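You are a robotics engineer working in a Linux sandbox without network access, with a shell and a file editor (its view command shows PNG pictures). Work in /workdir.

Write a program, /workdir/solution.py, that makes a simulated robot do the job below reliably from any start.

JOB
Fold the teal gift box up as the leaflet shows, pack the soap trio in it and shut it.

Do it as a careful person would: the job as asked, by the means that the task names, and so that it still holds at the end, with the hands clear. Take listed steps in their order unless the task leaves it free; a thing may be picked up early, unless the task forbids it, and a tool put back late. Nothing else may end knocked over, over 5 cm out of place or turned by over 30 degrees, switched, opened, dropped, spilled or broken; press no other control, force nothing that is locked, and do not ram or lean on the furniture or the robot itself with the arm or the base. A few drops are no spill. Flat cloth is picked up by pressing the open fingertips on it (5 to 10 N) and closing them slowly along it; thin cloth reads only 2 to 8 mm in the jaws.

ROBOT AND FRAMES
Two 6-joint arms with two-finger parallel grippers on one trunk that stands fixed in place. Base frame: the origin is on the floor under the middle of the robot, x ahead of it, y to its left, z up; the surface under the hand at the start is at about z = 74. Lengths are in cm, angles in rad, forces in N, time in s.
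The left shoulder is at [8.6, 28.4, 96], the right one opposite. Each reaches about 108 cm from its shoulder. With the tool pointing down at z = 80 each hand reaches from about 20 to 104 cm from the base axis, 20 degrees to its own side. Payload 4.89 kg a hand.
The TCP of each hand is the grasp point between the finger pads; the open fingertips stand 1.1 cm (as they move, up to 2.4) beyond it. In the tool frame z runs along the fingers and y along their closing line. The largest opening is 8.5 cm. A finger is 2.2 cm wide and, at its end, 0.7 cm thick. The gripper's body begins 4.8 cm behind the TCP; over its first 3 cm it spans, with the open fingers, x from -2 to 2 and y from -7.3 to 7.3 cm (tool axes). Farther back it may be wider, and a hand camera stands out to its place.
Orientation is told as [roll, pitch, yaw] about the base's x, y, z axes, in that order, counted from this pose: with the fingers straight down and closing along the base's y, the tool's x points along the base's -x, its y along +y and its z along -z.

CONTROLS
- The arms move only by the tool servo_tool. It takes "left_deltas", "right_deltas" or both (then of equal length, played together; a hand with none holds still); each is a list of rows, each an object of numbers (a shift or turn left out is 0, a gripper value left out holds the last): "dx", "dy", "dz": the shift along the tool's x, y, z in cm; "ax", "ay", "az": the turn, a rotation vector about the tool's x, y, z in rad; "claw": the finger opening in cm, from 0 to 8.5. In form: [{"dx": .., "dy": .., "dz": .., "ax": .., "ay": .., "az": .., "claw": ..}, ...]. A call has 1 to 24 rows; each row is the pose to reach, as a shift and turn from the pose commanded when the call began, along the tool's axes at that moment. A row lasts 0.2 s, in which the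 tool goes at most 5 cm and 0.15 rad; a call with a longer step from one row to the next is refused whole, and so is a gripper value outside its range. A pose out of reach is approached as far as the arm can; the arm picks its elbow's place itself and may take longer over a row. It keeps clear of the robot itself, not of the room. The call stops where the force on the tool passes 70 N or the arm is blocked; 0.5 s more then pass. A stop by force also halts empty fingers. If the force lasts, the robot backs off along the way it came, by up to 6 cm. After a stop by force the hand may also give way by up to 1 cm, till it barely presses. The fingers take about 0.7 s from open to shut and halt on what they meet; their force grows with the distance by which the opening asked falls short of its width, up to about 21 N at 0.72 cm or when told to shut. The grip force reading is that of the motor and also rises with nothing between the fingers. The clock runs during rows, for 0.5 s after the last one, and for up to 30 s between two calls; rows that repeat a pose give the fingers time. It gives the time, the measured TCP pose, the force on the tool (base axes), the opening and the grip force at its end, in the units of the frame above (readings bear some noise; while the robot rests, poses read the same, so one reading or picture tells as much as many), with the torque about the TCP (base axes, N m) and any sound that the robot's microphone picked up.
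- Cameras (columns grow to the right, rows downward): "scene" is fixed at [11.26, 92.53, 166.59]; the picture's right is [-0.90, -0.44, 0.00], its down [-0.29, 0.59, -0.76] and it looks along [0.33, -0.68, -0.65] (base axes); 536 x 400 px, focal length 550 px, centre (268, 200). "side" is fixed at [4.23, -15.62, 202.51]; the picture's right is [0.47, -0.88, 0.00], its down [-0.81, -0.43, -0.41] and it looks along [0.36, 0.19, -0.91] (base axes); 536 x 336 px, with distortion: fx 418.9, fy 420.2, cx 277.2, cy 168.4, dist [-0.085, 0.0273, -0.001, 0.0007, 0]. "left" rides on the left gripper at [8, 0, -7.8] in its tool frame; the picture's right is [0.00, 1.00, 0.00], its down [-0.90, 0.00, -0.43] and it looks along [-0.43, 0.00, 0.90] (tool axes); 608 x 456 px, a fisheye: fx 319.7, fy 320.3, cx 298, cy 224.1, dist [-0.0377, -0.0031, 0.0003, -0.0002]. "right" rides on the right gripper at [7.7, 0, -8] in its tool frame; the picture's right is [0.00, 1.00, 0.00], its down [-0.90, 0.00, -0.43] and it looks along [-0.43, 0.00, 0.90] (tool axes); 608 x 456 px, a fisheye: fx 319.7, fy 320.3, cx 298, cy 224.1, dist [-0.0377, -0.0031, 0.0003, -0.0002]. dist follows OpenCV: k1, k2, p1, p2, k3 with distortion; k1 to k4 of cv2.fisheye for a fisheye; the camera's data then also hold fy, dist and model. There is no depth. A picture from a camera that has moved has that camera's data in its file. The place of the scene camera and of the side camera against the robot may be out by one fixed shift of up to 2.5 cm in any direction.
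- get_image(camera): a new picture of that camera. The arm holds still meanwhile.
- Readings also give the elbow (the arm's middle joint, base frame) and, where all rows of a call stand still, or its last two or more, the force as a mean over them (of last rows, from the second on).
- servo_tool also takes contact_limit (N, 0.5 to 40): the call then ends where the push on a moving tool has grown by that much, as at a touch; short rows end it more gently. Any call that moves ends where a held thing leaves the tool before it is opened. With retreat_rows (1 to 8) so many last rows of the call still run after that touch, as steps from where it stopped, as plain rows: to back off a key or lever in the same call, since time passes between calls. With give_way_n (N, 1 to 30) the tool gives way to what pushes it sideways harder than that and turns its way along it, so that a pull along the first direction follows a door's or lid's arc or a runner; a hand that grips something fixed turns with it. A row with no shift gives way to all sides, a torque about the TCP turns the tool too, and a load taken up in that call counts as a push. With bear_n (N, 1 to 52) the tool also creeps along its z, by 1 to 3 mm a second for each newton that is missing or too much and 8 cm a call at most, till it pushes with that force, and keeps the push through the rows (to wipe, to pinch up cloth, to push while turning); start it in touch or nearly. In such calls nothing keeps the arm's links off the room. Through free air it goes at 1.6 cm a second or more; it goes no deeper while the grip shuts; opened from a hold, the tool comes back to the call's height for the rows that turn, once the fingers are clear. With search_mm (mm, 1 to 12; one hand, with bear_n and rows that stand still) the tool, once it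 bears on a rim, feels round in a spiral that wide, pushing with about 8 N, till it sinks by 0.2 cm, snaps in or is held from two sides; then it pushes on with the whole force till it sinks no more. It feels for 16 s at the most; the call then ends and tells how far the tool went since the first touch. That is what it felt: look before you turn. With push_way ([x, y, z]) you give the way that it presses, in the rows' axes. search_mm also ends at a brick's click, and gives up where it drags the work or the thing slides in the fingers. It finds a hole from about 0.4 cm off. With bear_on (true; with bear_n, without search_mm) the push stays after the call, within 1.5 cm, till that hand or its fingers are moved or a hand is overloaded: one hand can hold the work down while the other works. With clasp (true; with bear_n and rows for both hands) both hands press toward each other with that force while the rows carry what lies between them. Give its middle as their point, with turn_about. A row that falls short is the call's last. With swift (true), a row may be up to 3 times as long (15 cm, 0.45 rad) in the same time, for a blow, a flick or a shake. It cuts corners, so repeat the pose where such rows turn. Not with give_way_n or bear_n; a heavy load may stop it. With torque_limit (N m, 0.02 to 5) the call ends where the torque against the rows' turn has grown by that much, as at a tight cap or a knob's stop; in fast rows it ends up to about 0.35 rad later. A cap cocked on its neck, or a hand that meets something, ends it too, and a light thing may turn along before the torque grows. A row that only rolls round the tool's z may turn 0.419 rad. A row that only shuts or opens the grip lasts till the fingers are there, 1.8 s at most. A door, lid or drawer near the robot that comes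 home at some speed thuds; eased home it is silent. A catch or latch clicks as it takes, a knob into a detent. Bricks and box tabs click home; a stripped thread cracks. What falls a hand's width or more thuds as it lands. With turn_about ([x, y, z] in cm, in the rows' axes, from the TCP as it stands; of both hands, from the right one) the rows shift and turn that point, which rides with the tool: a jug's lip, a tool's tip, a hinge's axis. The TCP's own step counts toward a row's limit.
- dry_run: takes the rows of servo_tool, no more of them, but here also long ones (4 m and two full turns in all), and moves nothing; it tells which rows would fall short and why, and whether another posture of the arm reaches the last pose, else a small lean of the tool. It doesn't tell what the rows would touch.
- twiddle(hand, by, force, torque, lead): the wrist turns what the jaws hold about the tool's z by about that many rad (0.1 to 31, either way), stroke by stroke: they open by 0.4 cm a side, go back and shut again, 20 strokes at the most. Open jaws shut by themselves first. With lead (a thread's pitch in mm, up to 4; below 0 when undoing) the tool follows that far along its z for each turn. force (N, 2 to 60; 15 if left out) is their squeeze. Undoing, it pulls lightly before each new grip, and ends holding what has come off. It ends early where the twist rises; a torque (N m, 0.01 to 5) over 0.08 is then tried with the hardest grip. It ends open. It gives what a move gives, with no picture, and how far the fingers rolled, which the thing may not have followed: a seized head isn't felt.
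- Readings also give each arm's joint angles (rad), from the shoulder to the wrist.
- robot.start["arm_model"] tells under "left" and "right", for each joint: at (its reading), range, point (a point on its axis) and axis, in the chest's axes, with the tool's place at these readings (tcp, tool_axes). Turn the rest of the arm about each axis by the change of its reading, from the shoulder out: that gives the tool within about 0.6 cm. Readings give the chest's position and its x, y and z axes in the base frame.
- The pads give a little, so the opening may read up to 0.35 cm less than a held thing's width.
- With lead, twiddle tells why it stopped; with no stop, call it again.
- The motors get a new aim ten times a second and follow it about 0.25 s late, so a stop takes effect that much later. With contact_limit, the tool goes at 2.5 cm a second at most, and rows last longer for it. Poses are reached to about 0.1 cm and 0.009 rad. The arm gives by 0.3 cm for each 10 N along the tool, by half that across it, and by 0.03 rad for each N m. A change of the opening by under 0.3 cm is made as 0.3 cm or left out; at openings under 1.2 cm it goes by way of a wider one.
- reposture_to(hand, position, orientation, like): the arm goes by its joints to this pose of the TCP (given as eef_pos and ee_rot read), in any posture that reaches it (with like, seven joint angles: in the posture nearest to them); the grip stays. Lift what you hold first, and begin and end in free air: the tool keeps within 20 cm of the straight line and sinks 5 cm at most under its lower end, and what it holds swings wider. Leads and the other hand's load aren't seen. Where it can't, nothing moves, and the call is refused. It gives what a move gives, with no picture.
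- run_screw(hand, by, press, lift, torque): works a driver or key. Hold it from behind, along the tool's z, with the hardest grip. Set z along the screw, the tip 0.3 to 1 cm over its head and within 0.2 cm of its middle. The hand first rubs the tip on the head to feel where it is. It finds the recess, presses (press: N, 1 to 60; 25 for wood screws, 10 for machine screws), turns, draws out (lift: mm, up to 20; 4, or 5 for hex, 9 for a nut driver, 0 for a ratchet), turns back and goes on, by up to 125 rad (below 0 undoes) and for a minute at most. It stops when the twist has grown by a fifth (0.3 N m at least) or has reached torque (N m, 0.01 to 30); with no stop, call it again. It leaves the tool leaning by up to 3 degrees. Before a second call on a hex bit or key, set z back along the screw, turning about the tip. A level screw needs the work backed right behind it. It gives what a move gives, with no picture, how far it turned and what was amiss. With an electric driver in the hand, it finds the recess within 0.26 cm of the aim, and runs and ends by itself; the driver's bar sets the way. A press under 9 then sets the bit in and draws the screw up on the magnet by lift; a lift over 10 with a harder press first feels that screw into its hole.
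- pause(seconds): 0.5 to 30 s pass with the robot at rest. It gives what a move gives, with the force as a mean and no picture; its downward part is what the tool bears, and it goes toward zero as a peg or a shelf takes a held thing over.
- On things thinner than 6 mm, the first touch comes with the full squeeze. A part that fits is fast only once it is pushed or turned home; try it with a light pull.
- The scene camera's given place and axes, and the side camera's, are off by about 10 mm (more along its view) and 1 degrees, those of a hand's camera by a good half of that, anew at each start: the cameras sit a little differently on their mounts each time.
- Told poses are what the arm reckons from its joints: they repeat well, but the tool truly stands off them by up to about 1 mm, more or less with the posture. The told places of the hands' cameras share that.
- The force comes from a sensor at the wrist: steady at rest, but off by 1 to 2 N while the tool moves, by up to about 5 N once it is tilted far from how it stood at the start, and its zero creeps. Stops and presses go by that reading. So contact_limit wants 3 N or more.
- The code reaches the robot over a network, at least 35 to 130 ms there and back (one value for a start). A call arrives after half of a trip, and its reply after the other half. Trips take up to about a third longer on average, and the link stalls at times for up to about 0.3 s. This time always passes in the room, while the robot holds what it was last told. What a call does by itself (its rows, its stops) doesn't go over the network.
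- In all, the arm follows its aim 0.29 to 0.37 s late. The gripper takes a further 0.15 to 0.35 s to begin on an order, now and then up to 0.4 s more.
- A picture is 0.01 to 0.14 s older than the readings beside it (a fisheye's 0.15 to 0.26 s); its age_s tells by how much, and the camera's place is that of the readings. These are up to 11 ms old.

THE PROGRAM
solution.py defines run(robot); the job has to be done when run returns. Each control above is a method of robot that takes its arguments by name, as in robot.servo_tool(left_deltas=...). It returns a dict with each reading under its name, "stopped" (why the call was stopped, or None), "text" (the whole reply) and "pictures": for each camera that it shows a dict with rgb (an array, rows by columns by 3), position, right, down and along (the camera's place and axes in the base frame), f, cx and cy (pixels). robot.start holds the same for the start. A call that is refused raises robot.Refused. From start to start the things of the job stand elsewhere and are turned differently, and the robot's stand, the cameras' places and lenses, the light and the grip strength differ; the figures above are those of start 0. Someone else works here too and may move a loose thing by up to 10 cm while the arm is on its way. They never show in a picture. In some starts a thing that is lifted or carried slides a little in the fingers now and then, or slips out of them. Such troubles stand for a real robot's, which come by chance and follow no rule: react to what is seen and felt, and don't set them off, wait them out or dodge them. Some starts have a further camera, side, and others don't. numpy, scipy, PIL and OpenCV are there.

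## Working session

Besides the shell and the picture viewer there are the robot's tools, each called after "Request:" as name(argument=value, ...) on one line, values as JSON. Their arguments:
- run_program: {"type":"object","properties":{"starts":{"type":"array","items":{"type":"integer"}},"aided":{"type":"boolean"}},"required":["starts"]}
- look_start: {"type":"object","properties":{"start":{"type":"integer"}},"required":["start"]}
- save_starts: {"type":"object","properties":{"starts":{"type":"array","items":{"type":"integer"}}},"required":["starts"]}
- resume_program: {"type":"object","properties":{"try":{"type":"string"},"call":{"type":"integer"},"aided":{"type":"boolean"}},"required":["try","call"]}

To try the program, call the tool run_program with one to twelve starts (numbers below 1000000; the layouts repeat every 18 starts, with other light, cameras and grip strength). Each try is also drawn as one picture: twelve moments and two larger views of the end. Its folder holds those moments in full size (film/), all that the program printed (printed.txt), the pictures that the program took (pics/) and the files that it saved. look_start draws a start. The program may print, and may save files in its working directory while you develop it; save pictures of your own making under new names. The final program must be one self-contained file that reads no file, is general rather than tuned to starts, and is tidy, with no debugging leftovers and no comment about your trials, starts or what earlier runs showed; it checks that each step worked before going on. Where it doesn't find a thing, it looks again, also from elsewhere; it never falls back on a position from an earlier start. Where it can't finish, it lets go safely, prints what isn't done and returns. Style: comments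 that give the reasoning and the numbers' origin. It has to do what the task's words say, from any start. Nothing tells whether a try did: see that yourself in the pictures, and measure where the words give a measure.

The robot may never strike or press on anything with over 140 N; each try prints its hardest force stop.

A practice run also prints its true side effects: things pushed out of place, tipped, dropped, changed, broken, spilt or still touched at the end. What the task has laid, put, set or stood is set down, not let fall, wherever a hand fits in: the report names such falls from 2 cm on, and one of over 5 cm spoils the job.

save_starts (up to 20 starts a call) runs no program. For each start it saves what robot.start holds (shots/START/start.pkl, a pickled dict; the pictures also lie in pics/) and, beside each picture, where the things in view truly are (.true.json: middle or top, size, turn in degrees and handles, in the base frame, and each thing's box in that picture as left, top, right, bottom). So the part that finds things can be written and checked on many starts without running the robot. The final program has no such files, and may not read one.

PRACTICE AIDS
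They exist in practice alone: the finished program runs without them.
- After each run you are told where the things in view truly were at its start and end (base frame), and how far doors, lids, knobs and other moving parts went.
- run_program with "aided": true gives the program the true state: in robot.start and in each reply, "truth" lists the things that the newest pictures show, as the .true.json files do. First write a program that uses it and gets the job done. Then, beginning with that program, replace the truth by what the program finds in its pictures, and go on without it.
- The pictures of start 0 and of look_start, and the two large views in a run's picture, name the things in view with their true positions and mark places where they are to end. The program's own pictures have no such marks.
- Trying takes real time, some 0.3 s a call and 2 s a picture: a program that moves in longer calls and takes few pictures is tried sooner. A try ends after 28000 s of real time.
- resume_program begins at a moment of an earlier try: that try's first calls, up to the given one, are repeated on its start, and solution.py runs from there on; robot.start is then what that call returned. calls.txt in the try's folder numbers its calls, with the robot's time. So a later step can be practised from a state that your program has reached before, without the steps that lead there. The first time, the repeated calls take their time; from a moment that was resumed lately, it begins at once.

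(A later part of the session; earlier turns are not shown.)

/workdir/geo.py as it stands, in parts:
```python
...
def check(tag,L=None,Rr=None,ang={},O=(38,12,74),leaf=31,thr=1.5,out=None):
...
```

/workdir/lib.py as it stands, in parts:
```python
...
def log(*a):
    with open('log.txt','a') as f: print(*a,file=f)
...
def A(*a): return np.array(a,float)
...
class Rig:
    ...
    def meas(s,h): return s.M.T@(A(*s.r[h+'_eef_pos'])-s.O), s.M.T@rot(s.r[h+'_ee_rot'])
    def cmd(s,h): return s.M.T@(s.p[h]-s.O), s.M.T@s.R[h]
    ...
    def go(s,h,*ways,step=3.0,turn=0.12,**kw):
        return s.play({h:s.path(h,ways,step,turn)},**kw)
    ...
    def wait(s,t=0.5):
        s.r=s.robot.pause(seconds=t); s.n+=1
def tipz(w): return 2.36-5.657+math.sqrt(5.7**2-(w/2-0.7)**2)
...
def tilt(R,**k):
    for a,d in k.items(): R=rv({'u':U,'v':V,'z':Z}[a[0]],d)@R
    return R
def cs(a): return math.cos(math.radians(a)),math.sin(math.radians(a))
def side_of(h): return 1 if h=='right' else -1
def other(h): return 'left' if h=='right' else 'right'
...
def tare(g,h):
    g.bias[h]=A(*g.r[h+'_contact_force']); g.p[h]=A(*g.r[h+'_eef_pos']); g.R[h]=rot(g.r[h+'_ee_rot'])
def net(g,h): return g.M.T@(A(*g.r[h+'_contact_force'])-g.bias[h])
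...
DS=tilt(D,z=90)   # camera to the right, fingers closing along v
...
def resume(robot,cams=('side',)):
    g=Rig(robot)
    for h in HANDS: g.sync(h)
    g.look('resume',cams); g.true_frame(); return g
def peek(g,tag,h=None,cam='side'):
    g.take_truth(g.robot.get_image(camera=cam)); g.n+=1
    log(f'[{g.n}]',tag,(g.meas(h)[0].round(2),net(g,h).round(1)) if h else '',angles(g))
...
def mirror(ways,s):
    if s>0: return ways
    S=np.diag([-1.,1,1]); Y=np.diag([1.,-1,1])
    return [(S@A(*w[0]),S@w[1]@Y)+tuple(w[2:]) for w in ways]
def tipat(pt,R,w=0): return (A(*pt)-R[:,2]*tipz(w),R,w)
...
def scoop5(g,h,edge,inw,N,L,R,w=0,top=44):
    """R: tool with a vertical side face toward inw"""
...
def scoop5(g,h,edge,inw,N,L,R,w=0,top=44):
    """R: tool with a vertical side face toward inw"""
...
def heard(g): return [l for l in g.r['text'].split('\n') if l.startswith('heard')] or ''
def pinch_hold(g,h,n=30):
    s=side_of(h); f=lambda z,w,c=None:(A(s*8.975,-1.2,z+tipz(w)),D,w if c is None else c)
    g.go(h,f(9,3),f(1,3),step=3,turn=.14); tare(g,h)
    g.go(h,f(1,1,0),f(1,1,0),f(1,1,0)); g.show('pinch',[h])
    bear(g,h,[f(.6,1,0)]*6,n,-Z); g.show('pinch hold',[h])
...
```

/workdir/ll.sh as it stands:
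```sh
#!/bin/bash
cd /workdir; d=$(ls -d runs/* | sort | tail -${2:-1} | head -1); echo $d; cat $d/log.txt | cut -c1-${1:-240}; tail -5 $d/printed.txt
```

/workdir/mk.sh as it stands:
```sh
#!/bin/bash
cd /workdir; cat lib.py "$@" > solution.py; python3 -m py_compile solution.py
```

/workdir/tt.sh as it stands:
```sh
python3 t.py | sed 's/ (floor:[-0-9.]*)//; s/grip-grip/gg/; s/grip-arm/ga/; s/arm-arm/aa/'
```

View /workdir/start0/pics/000_scene.png

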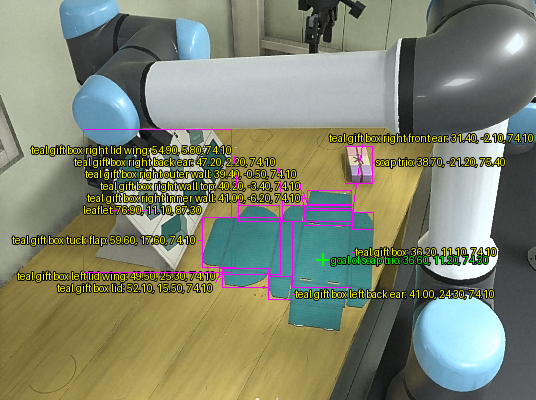

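```bash
cd /workdir; ls runs | tail -15; ls runs/038_start1 runs/038_start1/pics | head -40; cat runs/037_start1/log.txt | cut -c1-200 | tail -30; cat runs/038_start1/log.txt | cut -c1-200 | tail -20
```

```text
034_start1
035_start1
036_start1
037_start1
038_start1
039_start1
040_start1
041_start1
042_start1
043_start1
044_start1
045_start1
046_start1
047_start1
048_start1
runs/038_start1:
calls.txt
film
film.png
log.txt
pics
printed.txt
solution.py

runs/038_start1/pics:
275_right.json
275_right.png
276_left.json
276_left.png
277_right.json
277_right.png
278_side.json
278_side.png
282_left.json
282_left.png
284_left.json
284_left.png
286_left.json
286_left.png
288_left.json
288_left.png
290_left.json
290_left.png
292_left.json
292_left.png
294_left.json
294_left.png
297_left.json
297_left.png
299_left.json
299_left.png
300_right.json
300_right.png
[3] LOOK resume: ([40.7, 3.7, 74.1], -87.0, 0) F=90 B=86 LFe=89 RFe=89 LBe=88 RBe=89 Lo=0 Lt=-0 Li=0 Ro=0 lid=1 Lw=0 Rw=0
   step -0.04 [ 1.8 -0.6  2.8]
   step -0.01 [11.1 -2.2  7. ]
   step -0.0 [15.3 -1.7  6.8]
  scooped [-1.87  0.01  3.75] [4.  0.3 1.6] z 0.01
[11] scooped (array([19.65, -0.29,  6.14]), array([4. , 0.3, 1.6])) F=90 B=86 LFe=89 RFe=89 LBe=88 RBe=89 Rt=14 Ri=36 lid=1
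[13] side 0 w=0.0 [] (array([18.28, -1.17,  5.66]), array([2.5, 0.2, 0.6])) F=90 B=86 LFe=89 RFe=89 LBe=88 RBe=89 Ro=6 Rt=14 Ri=48 lid=1
[15] side 1 w=0.0 [] (array([16.33, -1.15,  8.  ]), array([ 1.5, -0.2, -1.1])) F=90 B=86 LFe=89 RFe=89 LBe=88 RBe=89 Ro=25 Rt=12 Ri=46 lid=1
[17] side 2 w=0.0 [] (array([14.05, -1.21,  9.56]), array([ 2.3, -0.6,  0.5])) F=90 B=86 LFe=89 RFe=89 LBe=88 RBe=89 Ro=44 Rt=12 Ri=46 lid=1
[19] side 3 w=0.0 [] (array([14.05, -1.18,  9.55]), array([ 0.7,  0.3, -0.6])) F=90 B=86 LFe=89 RFe=89 LBe=88 RBe=89 Ro=51 Rt=7 Ri=36 lid=1
[21] side 4 w=6.0 [] (array([17.17, -1.19,  8.92]), array([ 0.7,  0.3, -1.1])) F=90 B=86 LFe=89 RFe=89 LBe=88 RBe=89 Ro=53 Rt=6 Ri=32 lid=1
[23] side 5 w=6.0 [] (array([14.41, -1.16,  8.68]), array([1.8, 0.4, 2.7])) F=90 B=86 LFe=89 RFe=89 LBe=88 RBe=89 Ro=70 Rt=10 Ri=41 lid=1
[25] side 6 w=6.0 [] (array([12.92, -1.17,  8.35]), array([1.2, 0.1, 1.9])) F=90 B=86 LFe=89 RFe=89 LBe=88 RBe=89 Ro=89 Rt=6 Ri=31 lid=1
[27] side 7 w=6.16 [] (array([12.12, -1.15,  7.91]), array([1.3, 0.1, 6.3])) F=90 B=86 LFe=89 RFe=90 LBe=88 RBe=90 Ro=90 Rt=9 Ri=37 lid=1
[29] side 8 w=6.28 [] (array([11.62, -1.17,  7.06]), array([1.3, 0.3, 6.7])) F=90 B=86 LFe=89 RFe=90 LBe=88 RBe=90 Ro=90 Rt=12 Ri=42 lid=1
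[31] side 9 w=6.24 [] (array([11.06, -1.16,  6.88]), array([5.1, 1.2, 2.1])) F=90 B=86 LFe=89 RFe=90 LBe=88 RBe=91 Ro=90 Rt=18 Ri=43 lid=1
[33] side 10 w=6.33 [] (array([10.07, -1.18,  7.  ]), array([4. , 0.4, 2.1])) F=90 B=86 LFe=89 RFe=90 LBe=88 RBe=91 Ro=90 Rt=19 Ri=43 lid=1
[35] side 11 w=6.36 [] (array([ 8.3 , -1.18,  6.6 ]), array([3.1, 0.5, 2.5])) F=90 B=86 LFe=89 RFe=90 LBe=88 RBe=91 Ro=90 Rt=32 Ri=47 lid=1
[37] side 12 w=5.0 [] (array([ 7.35, -1.15,  5.93]), array([ 0.1, -2.5,  5. ])) F=90 B=86 LFe=89 RFe=90 LBe=88 RBe=90 Ro=90 Rt=48 Ri=55 lid=1
[39] side 13 w=4.36 [] (array([ 7.46, -1.12,  4.51]), array([-0.2,  0.5,  2.3])) F=90 B=86 LFe=89 RFe=90 LBe=88 RBe=89 Ro=89 Rt=92 Ri=51 lid=1
[41] side 14 w=3.28 [] (array([ 7.81, -1.14,  3.57]), array([-0.8,  0.3,  1.1])) F=90 B=86 LFe=89 RFe=89 LBe=88 RBe=89 Ro=89 Rt=96 Ri=55 lid=1
[43] side 15 w=2.4 [] (array([ 8.27, -1.15,  3.35]), array([-4.4, -0.4,  1.8])) F=90 B=86 LFe=89 RFe=89 LBe=88 RBe=89 Ro=89 Rt=92 Ri=70 lid=1
[45] side 16 w=1.56 [] (array([ 8.66, -1.11,  3.44]), array([-4.3, -1. ,  4.1])) F=90 B=86 LFe=89 RFe=90 LBe=88 RBe=89 Ro=89 Rt=73 Ri=99 lid=1
[47] side 17 w=0.92 [] (array([ 8.95, -1.12,  3.45]), array([-1.6,  0.4,  4.4])) F=90 B=86 LFe=89 RFe=90 LBe=88 RBe=90 Ro=90 Rt=71 Ri=109 lid=1
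[52] LOOK side: ([40.7, 3.8, 74.1], -87.0, 0) LFe=89 RFe=90 LBe=88 RBe=90 Lo=0 Lt=-0 Li=0 Ro=90 Rt=75 Ri=104 Lw=0 Rw=0 tuck=1
[3] LOOK resume: ([40.7, 3.8, 74.1], -87.0, 0) LFe=89 RFe=90 LBe=88 RBe=90 Lo=0 Lt=-0 Li=0 Ro=90 Rt=75 Ri=104 Lw=0 Rw=0 tuck=1
['stopped', 'text', 'clock', 'left_eef_pos', 'left_ee_rot', 'left_contact_force', 'left_moment', 'left_width', 'left_grip_force', 'left_joint angles', 'left_elbow', 'right_eef_pos', 'right_ee_rot', 'r
{'name': 'teal gift box right inner wall', 'centre': [41.2, -4.9, 77.0], 'handles': [[41.2, -4.8, 75.2]], 'moves': 'turns', 'axis': [-1.0, -0.06, 0.0], 'pivot': [41.2, -4.9, 79.6], 'now': 104.1, 'shut
[7] press 5.8 (array([ 8.78, -0.95,  8.19]), array([ 0.4, -0.3, -0.5])) F=90 B=86 LFe=89 RFe=90 LBe=88 RBe=90 Ro=90 Rt=75 Ri=104 lid=1 tuck=1
     []
[9] press 5.5 (array([ 8.78, -0.94,  8.07]), array([ 0.2, -0.8,  3.4])) F=90 B=88 LFe=89 RFe=90 LBe=88 RBe=90 Ro=90 Rt=80 Ri=99 lid=1 tuck=1
     ['heard: click, click']
[11] press 5.2 (array([ 8.78, -0.95,  8.04]), array([-0.2, -1.3, 11.8])) F=90 B=88 LFe=89 RFe=90 LBe=88 RBe=90 Ro=90 Rt=81 Ri=98 lid=1 tuck=1
     []
[13] press 4.9 (array([ 8.71, -0.92,  7.99]), array([-1.1, -2.4, 16.7])) F=90 B=88 LFe=89 RFe=90 LBe=88 RBe=90 Ro=90 Rt=86 Ri=93 lid=1 tuck=1
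     []
[15] press 4.6 (array([ 8.67, -0.92,  7.95]), array([-0.4, -4.5, 24.4])) F=90 B=88 LFe=89 RFe=90 LBe=88 RBe=90 Ro=90 Rt=90 Ri=91 lid=1 tuck=1
     []
[17] press 4.3 (array([ 8.66, -0.93,  7.92]), array([ 1.1, -5.5, 29.6])) F=90 B=88 LFe=89 RFe=90 LBe=88 RBe=90 Ro=90 Rt=91 Ri=89 lid=1 tuck=1
     []
[19] rest (array([ 8.79, -0.99, 11.4 ]), array([ 0.5, -0.2, -0.5])) F=90 B=88 LFe=89 RFe=90 LBe=88 RBe=90 Ro=90 Rt=90 Ri=89 lid=1 tuck=1
[21] rest (array([ 8.79, -0.99, 11.4 ]), array([ 0.2, -0.2, -0.7])) F=90 B=88 LFe=89 RFe=90 LBe=88 RBe=90 Ro=90 Rt=90 Ri=89 lid=1 tuck=1
[24] LOOK side: ([40.7, 3.8, 74.1], -87.0, 0) LFe=89 RFe=90 LBe=88 RBe=90 Lo=0 Lt=-0 Li=0 Ro=90 Rt=90 Ri=89 Lw=0 Rw=0 tuck=1
```

```bash
cd /workdir; cat >> lib.py <<'EOF'
def jaws(s,u,z,w,t=0,c=None,v=-1.2):
    """tool closing along u, the middle between the tips at (u,z), leaning inward by t"""
    R=tilt(D,v=-s*t); return (A(s*u,v,z)-R[:,2]*tipz(w),R,w if c is None else c)
def do_side(g,h,cam='side',dbg=True):
    s=side_of(h); R=mirror([(Z,DS)],s)[0][1]
    f=lambda u,z:tipat((s*(u+1.1),-1.5,z),R); j=lambda *a,**k:jaws(s,*a,**k)
    def run(tag,*W,step=.8):
        for k,w in enumerate(W if dbg else [W]):
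            g.go(h,*([w] if dbg else w),step=step); c=heard(g)
            peek(g,'%s %d w=%s %s'%(tag,k,g.r[h+'_width'],c),h,cam)
            if np.linalg.norm(net(g,h))>45: raise RuntimeError('force')
    g.go(h,((s*24,0,14),R,0),step=4,turn=.14)
    e,E=scoop5(g,h,(s*20.42,-.3),-U*s,14,5.4,R); peek(g,'scooped',h,cam)
    g.go(h,f(17.2,3.6),f(15.3,5.9),f(13,7.7),f(10,8.4),f(7.5,8),step=1); peek(g,'raised',h,cam)
    g.go(h,f(12,10),f(14,13),j(13.3,12.5,7),step=2,turn=.14); tare(g,h); peek(g,'above',h,cam)
    arc=lambda o,w=2:j(9.32+4.3*cs(o)[0]-.14*cs(o)[1]+w/2,.2+4.3*cs(o)[1]+.14*cs(o)[0],w)
    run('die',j(13.3,5.5,7),j(13.2,5,2),arc(50),arc(35),arc(20),arc(8),arc(0),j(14.62,.36,1.2),j(14.62,.36,.3,c=0),j(14.55,.5,.3,10,0),j(14.5,.65,.3,20,0))
    g.wait(5); peek(g,'held',h,cam)
    up=lambda o,t:j(9.32+5.3*cs(o)[0]-.1,.5+5.3*cs(o)[1],.3,t,0)
    run('up',up(20,20),up(40,25),up(55,30))
    p,R2=g.cmd(h); g.go(h,(p,R2,4),(p,R2,4),(p,R2,4),(p-7*R2[:,2],R2)); peek(g,'free',h,cam)
EOF
cat > e1.py <<'EOF'
def run(robot):
    g=resume(robot,('left','right','side'))
    pinch_hold(g,'right')
    do_side(g,'left','side')
EOF
./mk.sh e1.py; cat > t.py <<'EOF'
from geo import *
ang=dict(F=90,B=88,LFe=90,RFe=90,LBe=90,RBe=90,Ro=90,Rt=90,Ri=90)
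Hd=(A(8.975,-1.2,1+tipz(1)),D,1)
check('die',L=jaws(-1,14.5,.65,.3,20),Rr=Hd,ang=dict(ang,Lt=110),O=(40.7,3.8,74))
check('up',L=jaws(-1,12.3,4.8,.3,30),Rr=Hd,ang=dict(ang,Lo=55,Lt=65),O=(40.7,3.8,74))
p,R,w=jaws(-1,12.3,4.8,.3,30)
check('up2',L=(p-7*R[:,2],R,4),Rr=Hd,ang=dict(ang,Lo=55,Lt=65),O=(40.7,3.8,74))
check('close',L=jaws(-1,7,4,5),Rr=Hd,ang=dict(ang,Lo=90,Lt=90,Li=30),O=(40.7,3.8,74))
EOF
./tt.sh
```

```text
die: l[ LFe:-0.4 (LFe:-0.4) LBe:0.6 lid:1.1 Lw:1.0 (Lo:0.1) (Lt:-0.1) Li:-0.1 (Li:-0.1)] r[ RFe:0.4 RBe:1.5 lid:1.1 tuck:1.5 Rw:1.1 Ro:0.0 (Ro:0.0) Rt:0.0 (Rt:0.0) Ri:0.0 (Ri:0.0)] gg 6.8 ga 7.7 aa 9.1
up: l[ lid:1.1 tuck:1.3 Lw:1.2 (Lo:0.2) (Lt:-0.1) Li:-0.1 (Li:-0.1)] r[ RFe:0.4 RBe:1.5 lid:1.1 tuck:1.5 Rw:1.1 Ro:0.0 (Ro:0.0) Rt:0.0 (Rt:0.0) Ri:0.0 (Ri:0.0)] gg 3.1 ga 4.8 aa 4.1
up2: l[ tuck:1.3] r[ RFe:0.4 RBe:1.5 lid:1.1 tuck:1.5 Rw:1.1 Ro:0.0 (Ro:0.0) Rt:0.0 (Rt:0.0) Ri:0.0 (Ri:0.0)] gg 2.2 ga 1.8 aa 3.0
close: l[ lid:1.2 tuck:1.3 Lw:1.2 (Lo:0.0) (Lt:0.0)] r[ RFe:0.4 RBe:1.5 lid:1.1 tuck:1.5 Rw:1.1 Ro:0.0 (Ro:0.0) Rt:0.0 (Rt:0.0) Ri:0.0 (Ri:0.0)] gg 2.2 ga 4.8 aa 8.0
```

```bash
cd /workdir; sed -i 's/j(14.55,.5,.3,10,0),j(14.5,.65,.3,20,0))/j(14.5,.45,.3,8,0),j(14.4,.55,.3,15,0))/; s/run(.up.,up(20,20),up(40,25),up(55,30))/run("up",up(20,20),up(40,20),up(52,20))/; s/(p,R2,4),(p-7\*R2\[:,2\],R2))/(p,R2,4),(p-3*R2[:,2],R2),j(13,13,4))/' lib.py; ./mk.sh e1.py; tail -8 lib.py
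```

```text
    g.go(h,f(17.2,3.6),f(15.3,5.9),f(13,7.7),f(10,8.4),f(7.5,8),step=1); peek(g,'raised',h,cam)
    g.go(h,f(12,10),f(14,13),j(13.3,12.5,7),step=2,turn=.14); tare(g,h); peek(g,'above',h,cam)
    arc=lambda o,w=2:j(9.32+4.3*cs(o)[0]-.14*cs(o)[1]+w/2,.2+4.3*cs(o)[1]+.14*cs(o)[0],w)
    run('die',j(13.3,5.5,7),j(13.2,5,2),arc(50),arc(35),arc(20),arc(8),arc(0),j(14.62,.36,1.2),j(14.62,.36,.3,c=0),j(14.5,.45,.3,8,0),j(14.4,.55,.3,15,0))
    g.wait(5); peek(g,'held',h,cam)
    up=lambda o,t:j(9.32+5.3*cs(o)[0]-.1,.5+5.3*cs(o)[1],.3,t,0)
    run("up",up(20,20),up(40,20),up(52,20))
    p,R2=g.cmd(h); g.go(h,(p,R2,4),(p,R2,4),(p,R2,4),(p-3*R2[:,2],R2),j(13,13,4)); peek(g,'free',h,cam)
```

Request:
resume_program(try="038_start1", call=256, aided=true)

```text
start 1: the program ran to its end; ended at 446 s after 50 calls; force stops 0; side effects: soap box right side is still touched; soap box right inner is still touched; picture: runs/049_start1/film.png
truly, at the start (base frame, cm): teal gift box middle [39.3, 22.1, 74.1], turned -88.0 degrees; soap trio middle [49.3, -8.7, 75.4], turned -147.0 degrees; teal gift box inside top [39.7, 22.1, 74.3], turned -88.0 degrees; teal gift box right lid wing middle [56.1, 12.5, 74.1], turned to 0.0 degrees (shut 90.0, open 0.0); teal gift box right back ear middle [47.8, 10.9, 74.1], turned to 0.0 degrees (shut 90.0, open 0.0); leaflet middle [81.5, 4.7, 87.3], turned -91.0 degrees; teal gift box left lid wing middle [55.5, 32.7, 74.1], turned to 0.0 degrees (shut 90.0, open 0.0); teal gift box left back ear middle [47.1, 33.8, 74.1], turned to 0.0 degrees (shut 90.0, open 0.0); teal gift box left inner wall middle [38.8, 40.0, 74.1], turned to 0.0 degrees (shut 90.0, open 0.0); teal gift box right inner wall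 middle [39.8, 4.2, 74.1], turned to 0.0 degrees (shut 90.0, open 0.0); teal gift box right wall top middle [39.7, 7.2, 74.1], turned to 0.0 degrees (shut 90.0, open 0.0); teal gift box left wall top middle [38.8, 37.1, 74.1], turned to 0.0 degrees (shut 90.0, open 0.0); teal gift box right outer wall middle [39.6, 10.1, 74.1], turned to -0.0 degrees (shut 90.0, open 0.0); teal gift box left outer wall middle [38.9, 34.1, 74.1], turned to -0.0 degrees (shut 90.0, open 0.0); teal gift box lid middle [55.7, 22.6, 74.1], turned to -0.0 degrees (shut 90.0, open 0.0); teal gift box back wall middle [47.6, 22.4, 74.1], turned to -0.0 degrees (shut 90.0, open 0.0)
truly, at the end (base frame, cm): teal gift box middle [40.7, 3.7, 74.1], turned -86.0 degrees; soap trio middle [52.1, -31.1, 75.4], turned -90.0 degrees; teal gift box inside top [41.1, 3.8, 74.3], turned -86.0 degrees; teal gift box right inner wall middle [41.3, -4.9, 76.8], turned to 89.7 degrees (shut 90.0, open 0.0); teal gift box right outer wall middle [41.3, -5.6, 76.8], turned to 90.4 degrees (shut 90.0, open 0.0); teal gift box right front ear middle [38.1, -5.5, 76.7], turned to 89.8 degrees (shut 90.0, open 0.0); teal gift box right wall top middle [41.3, -5.2, 79.4], turned to 90.9 degrees (shut 90.0, open 0.0); teal gift box right back ear middle [44.5, -5.0, 76.7], turned to 89.8 degrees (shut 90.0, open 0.0); teal gift box left lid wing middle [45.9, 14.2, 85.1], turned to 0.4 degrees (shut 90.0, open 0.0); teal gift box front wall middle [35.1, 3.4, 76.8], turned to 90.0 degrees (shut 90.0, open 0.0); teal gift box left inner wall middle [39.8, 18.3, 79.3], turned to 33.8 degrees (shut 90.0, open 0.0); teal gift box right lid wing middle [47.2, -6.0, 85.1], turned to 0.1 degrees (shut 90.0, open 0.0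); teal gift box back wall middle [46.4, 4.1, 76.8], turned to 88.2 degrees (shut 90.0, open 0.0); teal gift box left wall top middle [39.8, 18.2, 76.4], turned to 34.4 degrees (shut 90.0, open 0.0); teal gift box left front ear middle [37.0, 12.5, 76.7], turned to 89.2 degrees (shut 90.0, open 0.0); teal gift box lid middle [46.6, 4.1, 84.9], turned to 1.1 degrees (shut 90.0, open 0.0)
truly, parts that move: teal gift box right lid wing turns from 90 (shut) to 0 (open) degrees: 0 at the start, 0 to 0.1 on the way, 0.1 at the end; teal gift box right back ear turns from 90 (shut) to 0 (open) degrees: 0 at the start, 0 to 89.8 on the way, 89.8 at the end; teal gift box left lid wing turns from 90 (shut) to 0 (open) degrees: 0 at the start, 0 to 0.4 on the way, 0.4 at the end; teal gift box left back ear turns from 90 (shut) to 0 (open) degrees: 0 at the start, 0 to 88.8 on the way, 88.5 at the end; teal gift box left inner wall turns from 90 (shut) to 0 (open) degrees: 0 at the start, 0 to 72.7 on the way, 33.8 at the end; teal gift box right inner wall turns from 90 (shut) to 0 (open) degrees: 0 at the start, 0 to 90.3 on the way, 89.7 at the end; teal gift box right wall top turns from 90 (shut) to 0 (open) degrees: 0 at the start, 0 to 90.9 on the way, 90.9 at the end; teal gift box left wall top turns from 90 (shut) to 0 (open) degrees: 0 at the start, -0.3 to 62.6 on the way, 34.4 at the end
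```

```bash
cd /workdir; ./ll.sh 220 | sed 's/F=90 B=8[0-9]//; s/array//g'
```

```text
runs/049_start1
[3] LOOK resume: ([40.7, 3.8, 74.1], -87.0, 0) LFe=89 RFe=90 LBe=88 RBe=90 Lo=0 Lt=-0 Li=0 Ro=90 Rt=90 Ri=89 Lw=0 Rw=0 tuck=1
[5] pinch | r p=[ 8.94 -1.21  3.4 ] e=[-0.03 -0.01  0.  ] er=0.005 F=[ 0.4 -0.6  0.1] w=0.92  
[6] pinch hold | r p=[ 8.89 -1.2   3.32] e=[ 0.07 -0.11  0.93] er=0.004 F=[ 4.7 -7.6 31. ] w=0.92  
   step -0.16 [-2.7 -1.1  3.5]
   step -0.12 [-11.5   0.1   4.1]
   step -0.07 [-15.8  -0.2   3.9]
  scooped [ 1.8  -0.01  3.92] [-8.6 -0.3  6. ] z 0.02
[14] scooped (([-19.79,  -0.24,   6.32]), ([-8.6, -0.3,  6. ]))  LFe=89 RFe=90 LBe=88 RBe=90 Lt=11 Li=39 Ro=90 Rt=91 Ri=90
[16] raised (([-8.57, -1.5 , 10.46]), ([-0.7,  0.1,  1.9])) F=90 LFe=89 RFe=90 LBe=89 RBe=90 Lo=83 Lt=11 Li=50 Ro=90 Rt=91 Ri=90
[18] above (([-13.29,  -1.18,  14.24]), ([0., 0., 0.]))  LFe=89 RFe=90 RBe=90 Lo=39 Lt=1 Li=26 Ro=90 Rt=91 Ri=90
[20] die 0 w=7.04  (([-13.28,  -1.24,   7.15]), ([0. , 0.2, 0.3])) F=90 LFe=89 RFe=90 LBe=88 RBe=90 Lo=39 Lt=1 Li=26 Ro=90 Rt=91 Ri=90
[22] die 1 w=2.04  (([-13.25,  -1.24,   7.38]), ([ 0. ,  0.5, -0.2])) F=90 LFe=89 RFe=90 LBe=88 RBe=90 Lo=48 Lt=3 Li=29 Ro=90 Rt=91 Ri=90
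[24] die 2 w=2.04  (([-12.98,  -1.21,   6.04]), ([-1.4,  0.1,  2. ])) F=90 LFe=89 RFe=90 LBe=88 RBe=90 Lo=45 Lt=5 Li=37 Ro=90 Rt=91 Ri=90
[26] die 3 w=2.04  (([-13.75,  -1.25,   5.22]), ([-1.1,  1.3,  2.8])) F=90 LFe=89 RFe=90 LBe=88 RBe=90 Lo=34 Lt=7 Li=44 Ro=90 Rt=91 Ri=90
[28] die 4 w=2.04  (([-14.31,  -1.19,   4.26]), ([-0.6, -1.3,  4. ])) F=90 LFe=89 RFe=90 LBe=88 RBe=90 Lo=23 Lt=11 Li=52 Ro=90 Rt=91 Ri=90
[30] die 5 w=2.04  (([-14.57,  -1.22,   3.4 ]), ([-1.8,  0.1,  4.8])) F=90 LFe=89 RFe=90 LBe=88 RBe=90 Lo=11 Lt=14 Li=62 Ro=90 Rt=91 Ri=90
[32] die 6 w=2.04  (([-14.6 ,  -1.2 ,   2.82]), ([-2.3,  0.7,  4.4]))  LFe=89 RFe=90 LBe=88 RBe=90 Lo=2 Lt=14 Li=71 Ro=90 Rt=91 Ri=90
[34] die 7 w=1.32  (([-14.85,  -1.2 ,   2.77]), ([-7.3,  1.4,  3.4]))  LFe=89 RFe=90 LBe=88 RBe=90 Lo=1 Lt=16 Li=73 Ro=90 Rt=91 Ri=90
[36] die 8 w=0.32  (([-15.1 ,  -1.2 ,   2.82]), ([-15.8,   0.7,   7.5]))  LFe=89 RFe=90 LBe=88 RBe=90 Lt=29 Li=62 Ro=90 Rt=91 Ri=90
[38] die 9 w=0.28  (([-14.7,  -1.2,   2.9]), ([-17.1,  -1.3,   6.7]))  LFe=89 RFe=90 LBe=88 RBe=90 Lt=39 Li=60 Ro=90 Rt=91 Ri=90
[40] die 10 w=0.32  (([-14.23,  -1.19,   2.98]), ([-16.7,   0.5,   9.4]))  LFe=89 RFe=90 LBe=88 RBe=90 Lt=58 Li=48 Ro=90 Rt=91 Ri=90
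[42] held (([-14.19,  -1.19,   3.01]), ([-15.1,  -1. ,   9.8]))  LFe=89 RFe=90 LBe=88 RBe=90 Lt=63 Li=44 Ro=90 Rt=91 Ri=90
[44] up 0 w=0.32  (([-13.65,  -1.17,   4.55]), ([-7. ,  0.2,  3.2])) F=90 LFe=89 RFe=90 LBe=88 RBe=90 Lo=17 Lt=61 Li=32 Ro=90 Rt=91 Ri=90
[46] up 1 w=0.32  (([-12.69,  -1.17,   6.21]), ([-7.1,  0.5,  5.6])) F=90 LFe=89 RFe=90 LBe=88 RBe=90 Lo=37 Lt=50 Li=23 Ro=90 Rt=91 Ri=90
[48] up 2 w=0.32  (([-11.86,  -1.18,   7.06]), ([-6.3, -0.3,  6.5])) F=90 LFe=89 RFe=90 LBe=88 RBe=90 Lo=49 Lt=43 Li=18 Ro=90 Rt=91 Ri=90
[50] free (([-12.95,  -1.21,  15.22]), ([ 0.5, -0. ,  0.4]))  LFe=89 RFe=90 RBe=90 Lt=34 Li=34 Ro=90 Rt=91 Ri=90 lid=1
```

```bash
cd /workdir; cat >> lib.py <<'EOF'
def do_side(g,h,cam='side',dbg=True):
    s=side_of(h); R=mirror([(Z,DS)],s)[0][1]; o=other(h)
    f=lambda u,z:tipat((s*(u+1.1),-1.5,z),R); j=lambda *a,**k:jaws(s,*a,**k); ld=lambda u,z,w,c=None:j(u+w/2,z,w,0,c)
    def run(tag,*W,step=.8):
        for k,w in enumerate(W if dbg else [W]):
            g.go(h,*([w] if dbg else w),step=step); c=heard(g)
            peek(g,'%s %d w=%s %s hold %.2f'%(tag,k,g.r[h+'_width'],c,g.meas(o)[0][0]),h,cam)
            if np.linalg.norm(net(g,h))>45: raise RuntimeError('force')
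    g.go(h,((s*24,0,14),R,0),step=4,turn=.14)
    e,E=scoop5(g,h,(s*20.42,-.3),-U*s,14,5.4,R); peek(g,'scooped',h,cam)
    g.go(h,f(17.2,3.6),f(15.3,5.9),f(13,7.7),f(10,8.4),f(7.5,8),step=1); peek(g,'raised',h,cam)
    g.go(h,f(12,10),f(14,13),j(13.8,12.5,7),step=2,turn=.14); tare(g,h); peek(g,'above',h,cam)
    arc=lambda o,w=2:j(9.32+4.3*cs(o)[0]-.14*cs(o)[1]+w/2,.2+4.3*cs(o)[1]+.14*cs(o)[0],w)
    g.go(h,j(13.8,5.5,7),j(13.4,5,2),arc(50),arc(35),arc(20),arc(8),step=1)
    run('die',j(14.9,.95,1.2),j(15.15,.95,.3,c=0),j(14.6,1,.3,5,0),j(14.3,1.05,.3,10,0),j(14,1.1,.3,10,0),j(13.7,1.1,.3,10,0))
    g.wait(5); peek(g,'held',h,cam)
    up=lambda o,t:j(9.32+5.3*cs(o)[0]-.4,1.1+5.3*cs(o)[1],.3,t,0)
    run("up",up(15,15),up(30,15))
    p,R2=g.cmd(h); g.go(h,(p,R2,4),(p,R2,4),(p,R2,4),(p-3*R2[:,2],R2),j(14,10,4),j(17,10,0)); peek(g,'free',h,cam)
    run('over',ld(16,6,0),ld(13,6.8,0),ld(10,7.3,0),ld(7.5,7.1,0),ld(6,6.5,0),ld(5.3,6.3,5),ld(5.1,5.2,5),ld(5.1,4.2,4.8),ld(5.3,3,4.4),ld(5.9,2,3.7),ld(6.8,1.6,2.7),ld(7.8,1.6,1.7),ld(8.5,1.6,.95,0))
    p,R2=g.cmd(h); g.go(h,(p,R2,3),(p,R2,3),(p,R2,3),(p+6*Z,R2),j(8.8,7.5,0)); peek(g,'free',h,cam)
    run('press',*[j(8.8,z,0) for z in (5.8,5.5,5.2,4.9)]); g.go(h,j(8.8,9,0)); peek(g,'done',h,cam)
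EOF
./mk.sh e1.py
```

```text
(no output)
```

Request:
resume_program(try="038_start1", call=256, aided=true)

```text
start 1: the program ran to its end; ended at 472 s after 77 calls; force stops 0; side effects: soap box right side is still touched; soap box right inner is still touched; picture: runs/050_start1/film.png
truly, at the start (base frame, cm): teal gift box middle [39.3, 22.1, 74.1], turned -88.0 degrees; soap trio middle [49.3, -8.7, 75.4], turned -147.0 degrees; teal gift box inside top [39.7, 22.1, 74.3], turned -88.0 degrees; teal gift box right lid wing middle [56.1, 12.5, 74.1], turned to 0.0 degrees (shut 90.0, open 0.0); teal gift box right back ear middle [47.8, 10.9, 74.1], turned to 0.0 degrees (shut 90.0, open 0.0); leaflet middle [81.5, 4.7, 87.3], turned -91.0 degrees; teal gift box left lid wing middle [55.5, 32.7, 74.1], turned to 0.0 degrees (shut 90.0, open 0.0); teal gift box left back ear middle [47.1, 33.8, 74.1], turned to 0.0 degrees (shut 90.0, open 0.0); teal gift box left inner wall middle [38.8, 40.0, 74.1], turned to 0.0 degrees (shut 90.0, open 0.0); teal gift box right inner wall middle [39.8, 4.2, 74.1], turned to 0.0 degrees (shut 90.0, open 0.0); teal gift box right wall top middle [39.7, 7.2, 74.1], turned to 0.0 degrees (shut 90.0, open 0.0); teal gift box left wall top middle [38.8, 37.1, 74.1], turned to 0.0 degrees (shut 90.0, open 0.0); teal gift box right outer wall middle [39.6, 10.1, 74.1], turned to -0.0 degrees (shut 90.0, open 0.0); teal gift box left outer wall middle [38.9, 34.1, 74.1], turned to -0.0 degrees (shut 90.0, open 0.0); teal gift box lid middle [55.7, 22.6, 74.1], turned to -0.0 degrees (shut 90.0, open 0.0); teal gift box back wall middle [47.6, 22.4, 74.1], turned to -0.0 degrees (shut 90.0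, open 0.0)
truly, at the end (base frame, cm): teal gift box middle [40.8, 3.9, 74.2], turned -87.0 degrees; soap trio middle [52.1, -31.1, 75.4], turned -90.0 degrees; teal gift box inside top [41.2, 3.9, 74.3], turned -87.0 degrees; teal gift box right inner wall middle [41.3, -4.8, 76.8], turned to 89.4 degrees (shut 90.0, open 0.0); teal gift box right outer wall middle [41.4, -5.4, 76.8], turned to 90.1 degrees (shut 90.0, open 0.0); teal gift box right front ear middle [38.2, -5.3, 76.7], turned to 89.6 degrees (shut 90.0, open 0.0); teal gift box right wall top middle [41.4, -5.0, 79.4], turned to 91.2 degrees (shut 90.0, open 0.0); teal gift box right back ear middle [44.6, -4.9, 76.7], turned to 89.6 degrees (shut 90.0, open 0.0); teal gift box left lid wing middle [46.1, 14.4, 85.1], turned to 0.4 degrees (shut 90.0, open 0.0); teal gift box left inner wall middle [40.0, 18.2, 79.5], turned to 2.3 degrees (shut 90.0, open 0.0); teal gift box left front ear middle [37.1, 12.8, 76.7], turned to 88.1 degrees (shut 90.0, open 0.0); teal gift box left back ear middle [43.5, 13.1, 76.7], turned to 88.5 degrees (shut 90.0, open 0.0); teal gift box front wall middle [35.2, 3.6, 76.8], turned to 90.2 degrees (shut 90.0, open 0.0); teal gift box left wall top middle [40.0, 18.1, 76.6], turned to 62.5 degrees (shut 90.0, open 0.0); teal gift box left outer wall middle [40.1, 15.7, 75.2], turned to 23.2 degrees (shut 90.0, open 0.0); teal gift box right lid wing middle [47.3, -5.9, 85.1], turned to 0.1 degrees (shut 90.0, open 0.0)
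truly, parts that move: teal gift box right lid wing turns from 90 (shut) to 0 (open) degrees: 0 at the start, 0 to 0.1 on the way, 0.1 at the end; teal gift box right back ear turns from 90 (shut) to 0 (open) degrees: 0 at the start, 0 to 89.8 on the way, 89.6 at the end; teal gift box left lid wing turns from 90 (shut) to 0 (open) degrees: 0 at the start, 0 to 0.4 on the way, 0.4 at the end; teal gift box left back ear turns from 90 (shut) to 0 (open) degrees: 0 at the start, 0 to 88.8 on the way, 88.5 at the end; teal gift box left inner wall turns from 90 (shut) to 0 (open) degrees: 0 at the start, -16.8 to 62.2 on the way, 2.3 at the end; teal gift box right inner wall turns from 90 (shut) to 0 (open) degrees: 0 at the start, 0 to 90.3 on the way, 89.4 at the end; teal gift box right wall top turns from 90 (shut) to 0 (open) degrees: 0 at the start, 0 to 91.2 on the way, 91.2 at the end; teal gift box left wall top turns from 90 (shut) to 0 (open) degrees: 0 at the start, -0.3 to 114.7 on the way, 62.5 at the end
```

```bash
cd /workdir; cat > ll.sh <<'EOF'
#!/bin/bash
cd /workdir; d=$(ls -d runs/* | sort | tail -${2:-1} | head -1); echo $d; cat $d/log.txt | sed -E 's/array//g; s/ (F|B|LFe|RFe|LBe|RBe)=(8[6-9]|9[0-2])//g; s/ Ro=90 Rt=9[01] Ri=(89|90)//; s/  +/ /g' | cut -c1-${1:-240}; tail -5 $d/printed.txt
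EOF
./ll.sh 220
```

```text
runs/050_start1
[3] LOOK resume: ([40.7, 3.8, 74.1], -87.0, 0) Lo=0 Lt=-0 Li=0 Lw=0 Rw=0 tuck=1
[5] pinch | r p=[ 8.93 -1.24 3.36] e=[-0.04 -0.04 -0.04] er=0.004 F=[ 0.2 -0.1 0.4] w=0.92 
[6] pinch hold | r p=[ 8.9 -1.21 3.34] e=[ 0.05 -0.1 0.86] er=0.006 F=[ 3.7 -6.9 29. ] w=0.92 
 step -0.13 [-3.5 -0.9 5.4]
 step -0.1 [-11.9 0. 4.3]
 step -0.09 [-16.8 -1. 7.2]
 scooped [1.83 0.03 3.9 ] [-8.6 -0.6 6.3] z 0.04
[14] scooped (([-19.79, -0.22, 6.31]), ([-8.6, -0.6, 6.3])) Lt=11 Li=40
[16] raised (([-8.56, -1.43, 10.4 ]), ([-0.1, -0.3, 2. ])) Lo=82 Lt=11 Li=52
[18] above (([-13.78, -1.17, 14.13]), ([0., 0., 0.])) Lo=39 Lt=1 Li=26
[21] die 0 w=1.08 hold 8.92 (([-14.91, -1.18, 3.41]), ([0.9, 0.4, 3. ])) Lo=9 Lt=19 Li=61
[23] die 1 w=0.52 hold 8.92 (([-15.2 , -1.16, 3.4 ]), ([-0.8, 0.7, 2.9])) Lo=7 Lt=20 Li=62
[25] die 2 w=0.52 hold 8.92 (([-14.87, -1.16, 3.47]), ([-17.4, -0.4, 6.4])) Lo=8 Lt=28 Li=60
[27] die 3 w=0.28 hold 9.02 (([-14.38, -1.14, 3.64]), ([-2.5, 1. , 2.4])) Lo=7 Lt=65 Li=30
[29] die 4 w=0.28 hold 9.04 (([-14.13, -1.21, 3.45]), ([-17.9, 2.7, 3.8])) Lo=5 Lt=87 Li=11
[31] die 5 w=0.28 hold 9.06 (([-13.84, -1.21, 3.36]), ([-18.3, 1.3, 3.5])) Lo=4 Lt=111 Li=-13
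[33] held (([-13.78, -1.23, 3.35]), ([-16.5, 1.4, 3.4])) Lo=5 Lt=115 Li=-17
[35] up 0 w=0.28 hold 9.07 (([-13.41, -1.21, 4.79]), ([-0.9, 0.3, 1.8])) Lo=20 Lt=89 Li=-4
[37] up 1 w=0.28 hold 9.06 (([-12.85, -1.24, 5.95]), ([-0.4, 2.1, 1.4])) Lo=34 Lt=75 Li=-3
[39] free (([-16.79, -1.29, 12.37]), ([0.7, 0.3, 1.3])) Lo=26 Lt=66 Li=-2
[41] over 0 w=0.0 hold 9.04 (([-15.91, -1.28, 8.37]), ([ 0.4, -0.2, 1.9])) Lo=26 Lt=66 Li=-2
[43] over 1 w=0.0 hold 9.04 (([-12.86, -1.21, 9.13]), ([-0.2, 0.1, 0.6])) Lo=38 Lt=73 Li=4
[45] over 2 w=0.0 hold 9.03 (([-9.85, -1.25, 9.51]), ([-0.7, 0.2, 1.7])) Lo=49 Lt=84 Li=9
[47] over 3 w=0.0 hold 9.03 (([-7.37, -1.22, 9.3 ]), ([-0.4, 0.2, 1.9])) Lo=57 Lt=90 Li=12 lid=1
[49] over 4 w=0.0 hold 9.00 (([-5.9 , -1.24, 8.66]), ([0.6, 0.5, 1.3])) Lo=26 Lt=66 Li=4 lid=1
[51] over 5 w=5.0 hold 9.00 (([-7.69, -1.26, 8.25]), ([1.1, 0.3, 1.6])) Lo=26 Lt=66 Li=4
[53] over 6 w=5.0 hold 9.00 (([-7.5 , -1.24, 7.14]), ([0.7, 0.3, 1.1])) Lo=26 Lt=66 Li=4
[55] over 7 w=4.72 hold 8.99 (([-7.39, -1.17, 6.2 ]), ([0.4, 0.6, 1.5])) Lo=26 Lt=66 Li=4
[57] over 8 w=4.4 hold 8.99 (([-7.47, -1.2 , 5.02]), ([1. , 0.3, 1.1])) Lo=26 Lt=66 Li=4
[59] over 9 w=3.72 hold 8.98 (([-7.73, -1.17, 4.12]), ([0.5, 0.1, 1.1])) Lo=26 Lt=66 Li=4
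[61] over 10 w=2.72 hold 8.98 (([-8.07, -1.2 , 3.83]), ([1.1, 0.4, 1.4])) Lo=26 Lt=66 Li=4
[63] over 11 w=1.72 hold 8.98 (([-8.63, -1.21, 3.89]), ([1. , 0.9, 1.4])) Lo=25 Lt=65 Li=3
[65] over 12 w=0.32 hold 8.96 (([-8.97, -1.16, 3.91]), ([-2. , -0.1, 2.4])) Lo=25 Lt=65 Li=3
[67] free (([-8.72, -1.21, 9.73]), ([0.7, 0.2, 1.1])) Lo=23 Lt=62 Li=2
[69] press 0 w=0.0 hold 8.98 (([-8.68, -1.29, 8.05]), ([0.4, 0.2, 2. ])) Lo=23 Lt=62 Li=2
[71] press 1 w=0.0 hold 8.97 (([-8.71, -1.22, 7.72]), ([0.2, 0.1, 1.7])) Lo=23 Lt=62 Li=2
[73] press 2 w=0.0 hold 8.97 (([-8.69, -1.27, 7.42]), ([0.4, 0.3, 1.1])) Lo=23 Lt=62 Li=2
[75] press 3 w=0.0 hold 8.97 (([-8.7 , -1.19, 7.12]), ([ 0.6, -0. , 1.9])) Lo=23 Lt=62 Li=2
[77] done (([-8.6 , -1.3 , 11.19]), ([0.7, 0.2, 0.7])) Lo=23 Lt=62 Li=2
```

```bash
cd /workdir; cat >> lib.py <<'EOF'
def do_side(g,h,cam='side',dbg=True):
    s=side_of(h); R=mirror([(Z,DS)],s)[0][1]; o=other(h); du=0
    f=lambda u,z:tipat((s*(u+du+1.1),-1.5,z),R); j=lambda u,*a,**k:jaws(s,u+du,*a,**k)
    out=lambda u,z,w,t=0,c=None:j(u-w/2*cs(t)[0],z+w/2*cs(t)[1],w,-t,c)
    def run(tag,*W,step=.8):
        for k,w in enumerate(W if dbg else [W]):
            g.go(h,*([w] if dbg else w),step=step); c=heard(g)
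            peek(g,'%s %d w=%s %s hold %.2f'%(tag,k,g.r[h+'_width'],c,g.meas(o)[0][0]),h,cam)
            if np.linalg.norm(net(g,h))>45: raise RuntimeError('force')
    g.go(h,((s*24,0,14),R,0),step=4,turn=.14)
    e,E=scoop5(g,h,(s*20.42,-.3),-U*s,14,5.4,R); du=s*E[0]-20.42+.15; peek(g,'scooped du=%.2f'%du,h,cam)
    g.go(h,f(17.2,3.6),f(15.3,5.9),f(13,7.7),f(10,8.4),f(7.5,8),step=1); peek(g,'raised',h,cam)
    g.go(h,f(12,10),f(14,13),j(13.8,12.5,7),step=2,turn=.14); tare(g,h)
    arc=lambda o,w=2:j(9.32+4.3*cs(o)[0]-.14*cs(o)[1]+w/2,.2+4.3*cs(o)[1]+.14*cs(o)[0],w)
    g.go(h,j(13.8,5.5,7),j(13.4,5,2),arc(50),arc(35),arc(20),arc(8),j(14.9,.95,1.2),*[j(15.15,.95,.3,c=0)]*5,step=1); peek(g,'grip w=%s'%g.r[h+'_width'],h,cam)
    run('die',j(13.85,1.1,.3,12,0),step=.15)
    g.wait(5); peek(g,'held',h,cam)
    up=lambda o,t:j(9.32+5.3*cs(o)[0]-.3,1.1+5.3*cs(o)[1],.3,t,0)
    g.go(h,up(15,15),up(30,15),step=1)
    p,R2=g.cmd(h); g.go(h,(p,R2,4),(p,R2,4),(p,R2,4),(p-3*R2[:,2],R2),j(14,10.5,4),j(21,10,5,-20),out(22,3,5,35),turn=.14); tare(g,h); peek(g,'free',h,cam)
    run('over',out(16,3.2,5,35),out(13,3.5,5,35),out(11,3.7,5,35),out(9.5,3.8,5,35),out(9.5,3.8,4.7,17),out(9.5,3.6,4.4),out(9.5,2,3.6),out(9.5,1.6,2.7),out(9.5,1.6,1.7),out(9.5,1.6,.95,0,0))
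    p,R2=g.cmd(h); g.go(h,(p,R2,3),(p,R2,3),(p,R2,3),(p+6*Z,R2),j(8.8,7.5,0)); peek(g,'free',h,cam)
    run('press',*[j(8.8,z,0) for z in (5.8,5.5,5.2,4.9)]); g.go(h,j(8.8,9,0)); peek(g,'done',h,cam)
EOF
./mk.sh e1.py
```

```text
(no output)
```

Request:
resume_program(try="038_start1", call=256, aided=true)

```text
start 1: the program ran to its end; ended at 464 s after 58 calls; force stops 0; side effects: soap box right side is still touched; soap box right inner is still touched; picture: runs/051_start1/film.png
truly, at the start (base frame, cm): teal gift box middle [39.3, 22.1, 74.1], turned -88.0 degrees; soap trio middle [49.3, -8.7, 75.4], turned -147.0 degrees; teal gift box inside top [39.7, 22.1, 74.3], turned -88.0 degrees; teal gift box right lid wing middle [56.1, 12.5, 74.1], turned to 0.0 degrees (shut 90.0, open 0.0); teal gift box right back ear middle [47.8, 10.9, 74.1], turned to 0.0 degrees (shut 90.0, open 0.0); leaflet middle [81.5, 4.7, 87.3], turned -91.0 degrees; teal gift box left lid wing middle [55.5, 32.7, 74.1], turned to 0.0 degrees (shut 90.0, open 0.0); teal gift box left back ear middle [47.1, 33.8, 74.1], turned to 0.0 degrees (shut 90.0, open 0.0); teal gift box left inner wall middle [38.8, 40.0, 74.1], turned to 0.0 degrees (shut 90.0, open 0.0); teal gift box right inner wall middle [39.8, 4.2, 74.1], turned to 0.0 degrees (shut 90.0, open 0.0); teal gift box right wall top middle [39.7, 7.2, 74.1], turned to 0.0 degrees (shut 90.0, open 0.0); teal gift box left wall top middle [38.8, 37.1, 74.1], turned to 0.0 degrees (shut 90.0, open 0.0); teal gift box right outer wall middle [39.6, 10.1, 74.1], turned to -0.0 degrees (shut 90.0, open 0.0); teal gift box left outer wall middle [38.9, 34.1, 74.1], turned to -0.0 degrees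 (shut 90.0, open 0.0); teal gift box lid middle [55.7, 22.6, 74.1], turned to -0.0 degrees (shut 90.0, open 0.0); teal gift box back wall middle [47.6, 22.4, 74.1], turned to -0.0 degrees (shut 90.0, open 0.0)
truly, at the end (base frame, cm): teal gift box middle [40.7, 4.0, 74.2], turned -86.0 degrees; soap trio middle [52.1, -31.1, 75.4], turned -90.0 degrees; teal gift box inside top [41.1, 4.1, 74.3], turned -86.0 degrees; teal gift box right outer wall middle [41.3, -5.3, 76.8], turned to 89.8 degrees (shut 90.0, open 0.0); teal gift box right inner wall middle [41.3, -4.6, 76.8], turned to 87.4 degrees (shut 90.0, open 0.0); teal gift box right front ear middle [38.1, -5.2, 76.7], turned to 89.5 degrees (shut 90.0, open 0.0); teal gift box right wall top middle [41.3, -4.9, 79.4], turned to 93.2 degrees (shut 90.0, open 0.0); teal gift box right back ear middle [44.5, -4.7, 76.7], turned to 89.5 degrees (shut 90.0, open 0.0); teal gift box left inner wall middle [40.0, 15.5, 79.9], turned to 75.2 degrees (shut 90.0, open 0.0); teal gift box left lid wing middle [45.9, 14.5, 85.1], turned to 0.4 degrees (shut 90.0, open 0.0); teal gift box left wall top middle [39.8, 17.5, 78.0], turned to 26.1 degrees (shut 90.0, open 0.0); teal gift box left front ear middle [37.0, 12.8, 76.7], turned to 89.2 degrees (shut 90.0, open 0.0); teal gift box left back ear middle [43.4, 13.3, 76.7], turned to 88.5 degrees (shut 90.0, open 0.0); teal gift box left outer wall middle [40.0, 15.4, 75.9], turned to 41.0 degrees (shut 90.0, open 0.0); teal gift box front wall middle [35.1, 3.7, 76.8], turned to 90.1 degrees (shut 90.0, open 0.0); teal gift box right lid wing middle [47.2, -5.7, 85.1], turned to 0.1 degrees (shut 90.0, open 0.0)
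truly, parts that move: teal gift box right lid wing turns from 90 (shut) to 0 (open) degrees: 0 at the start, 0 to 0.1 on the way, 0.1 at the end; teal gift box right back ear turns from 90 (shut) to 0 (open) degrees: 0 at the start, 0 to 89.7 on the way, 89.5 at the end; teal gift box left lid wing turns from 90 (shut) to 0 (open) degrees: 0 at the start, 0 to 0.4 on the way, 0.4 at the end; teal gift box left back ear turns from 90 (shut) to 0 (open) degrees: 0 at the start, 0 to 91 on the way, 88.5 at the end; teal gift box left inner wall turns from 90 (shut) to 0 (open) degrees: 0 at the start, 0 to 137.8 on the way, 75.2 at the end; teal gift box right inner wall turns from 90 (shut) to 0 (open) degrees: 0 at the start, 0 to 90.3 on the way, 87.4 at the end; teal gift box right wall top turns from 90 (shut) to 0 (open) degrees: 0 at the start, 0 to 93.2 on the way, 93.2 at the end; teal gift box left wall top turns from 90 (shut) to 0 (open) degrees: 0 at the start, -0.3 to 55.1 on the way, 26.1 at the end
```

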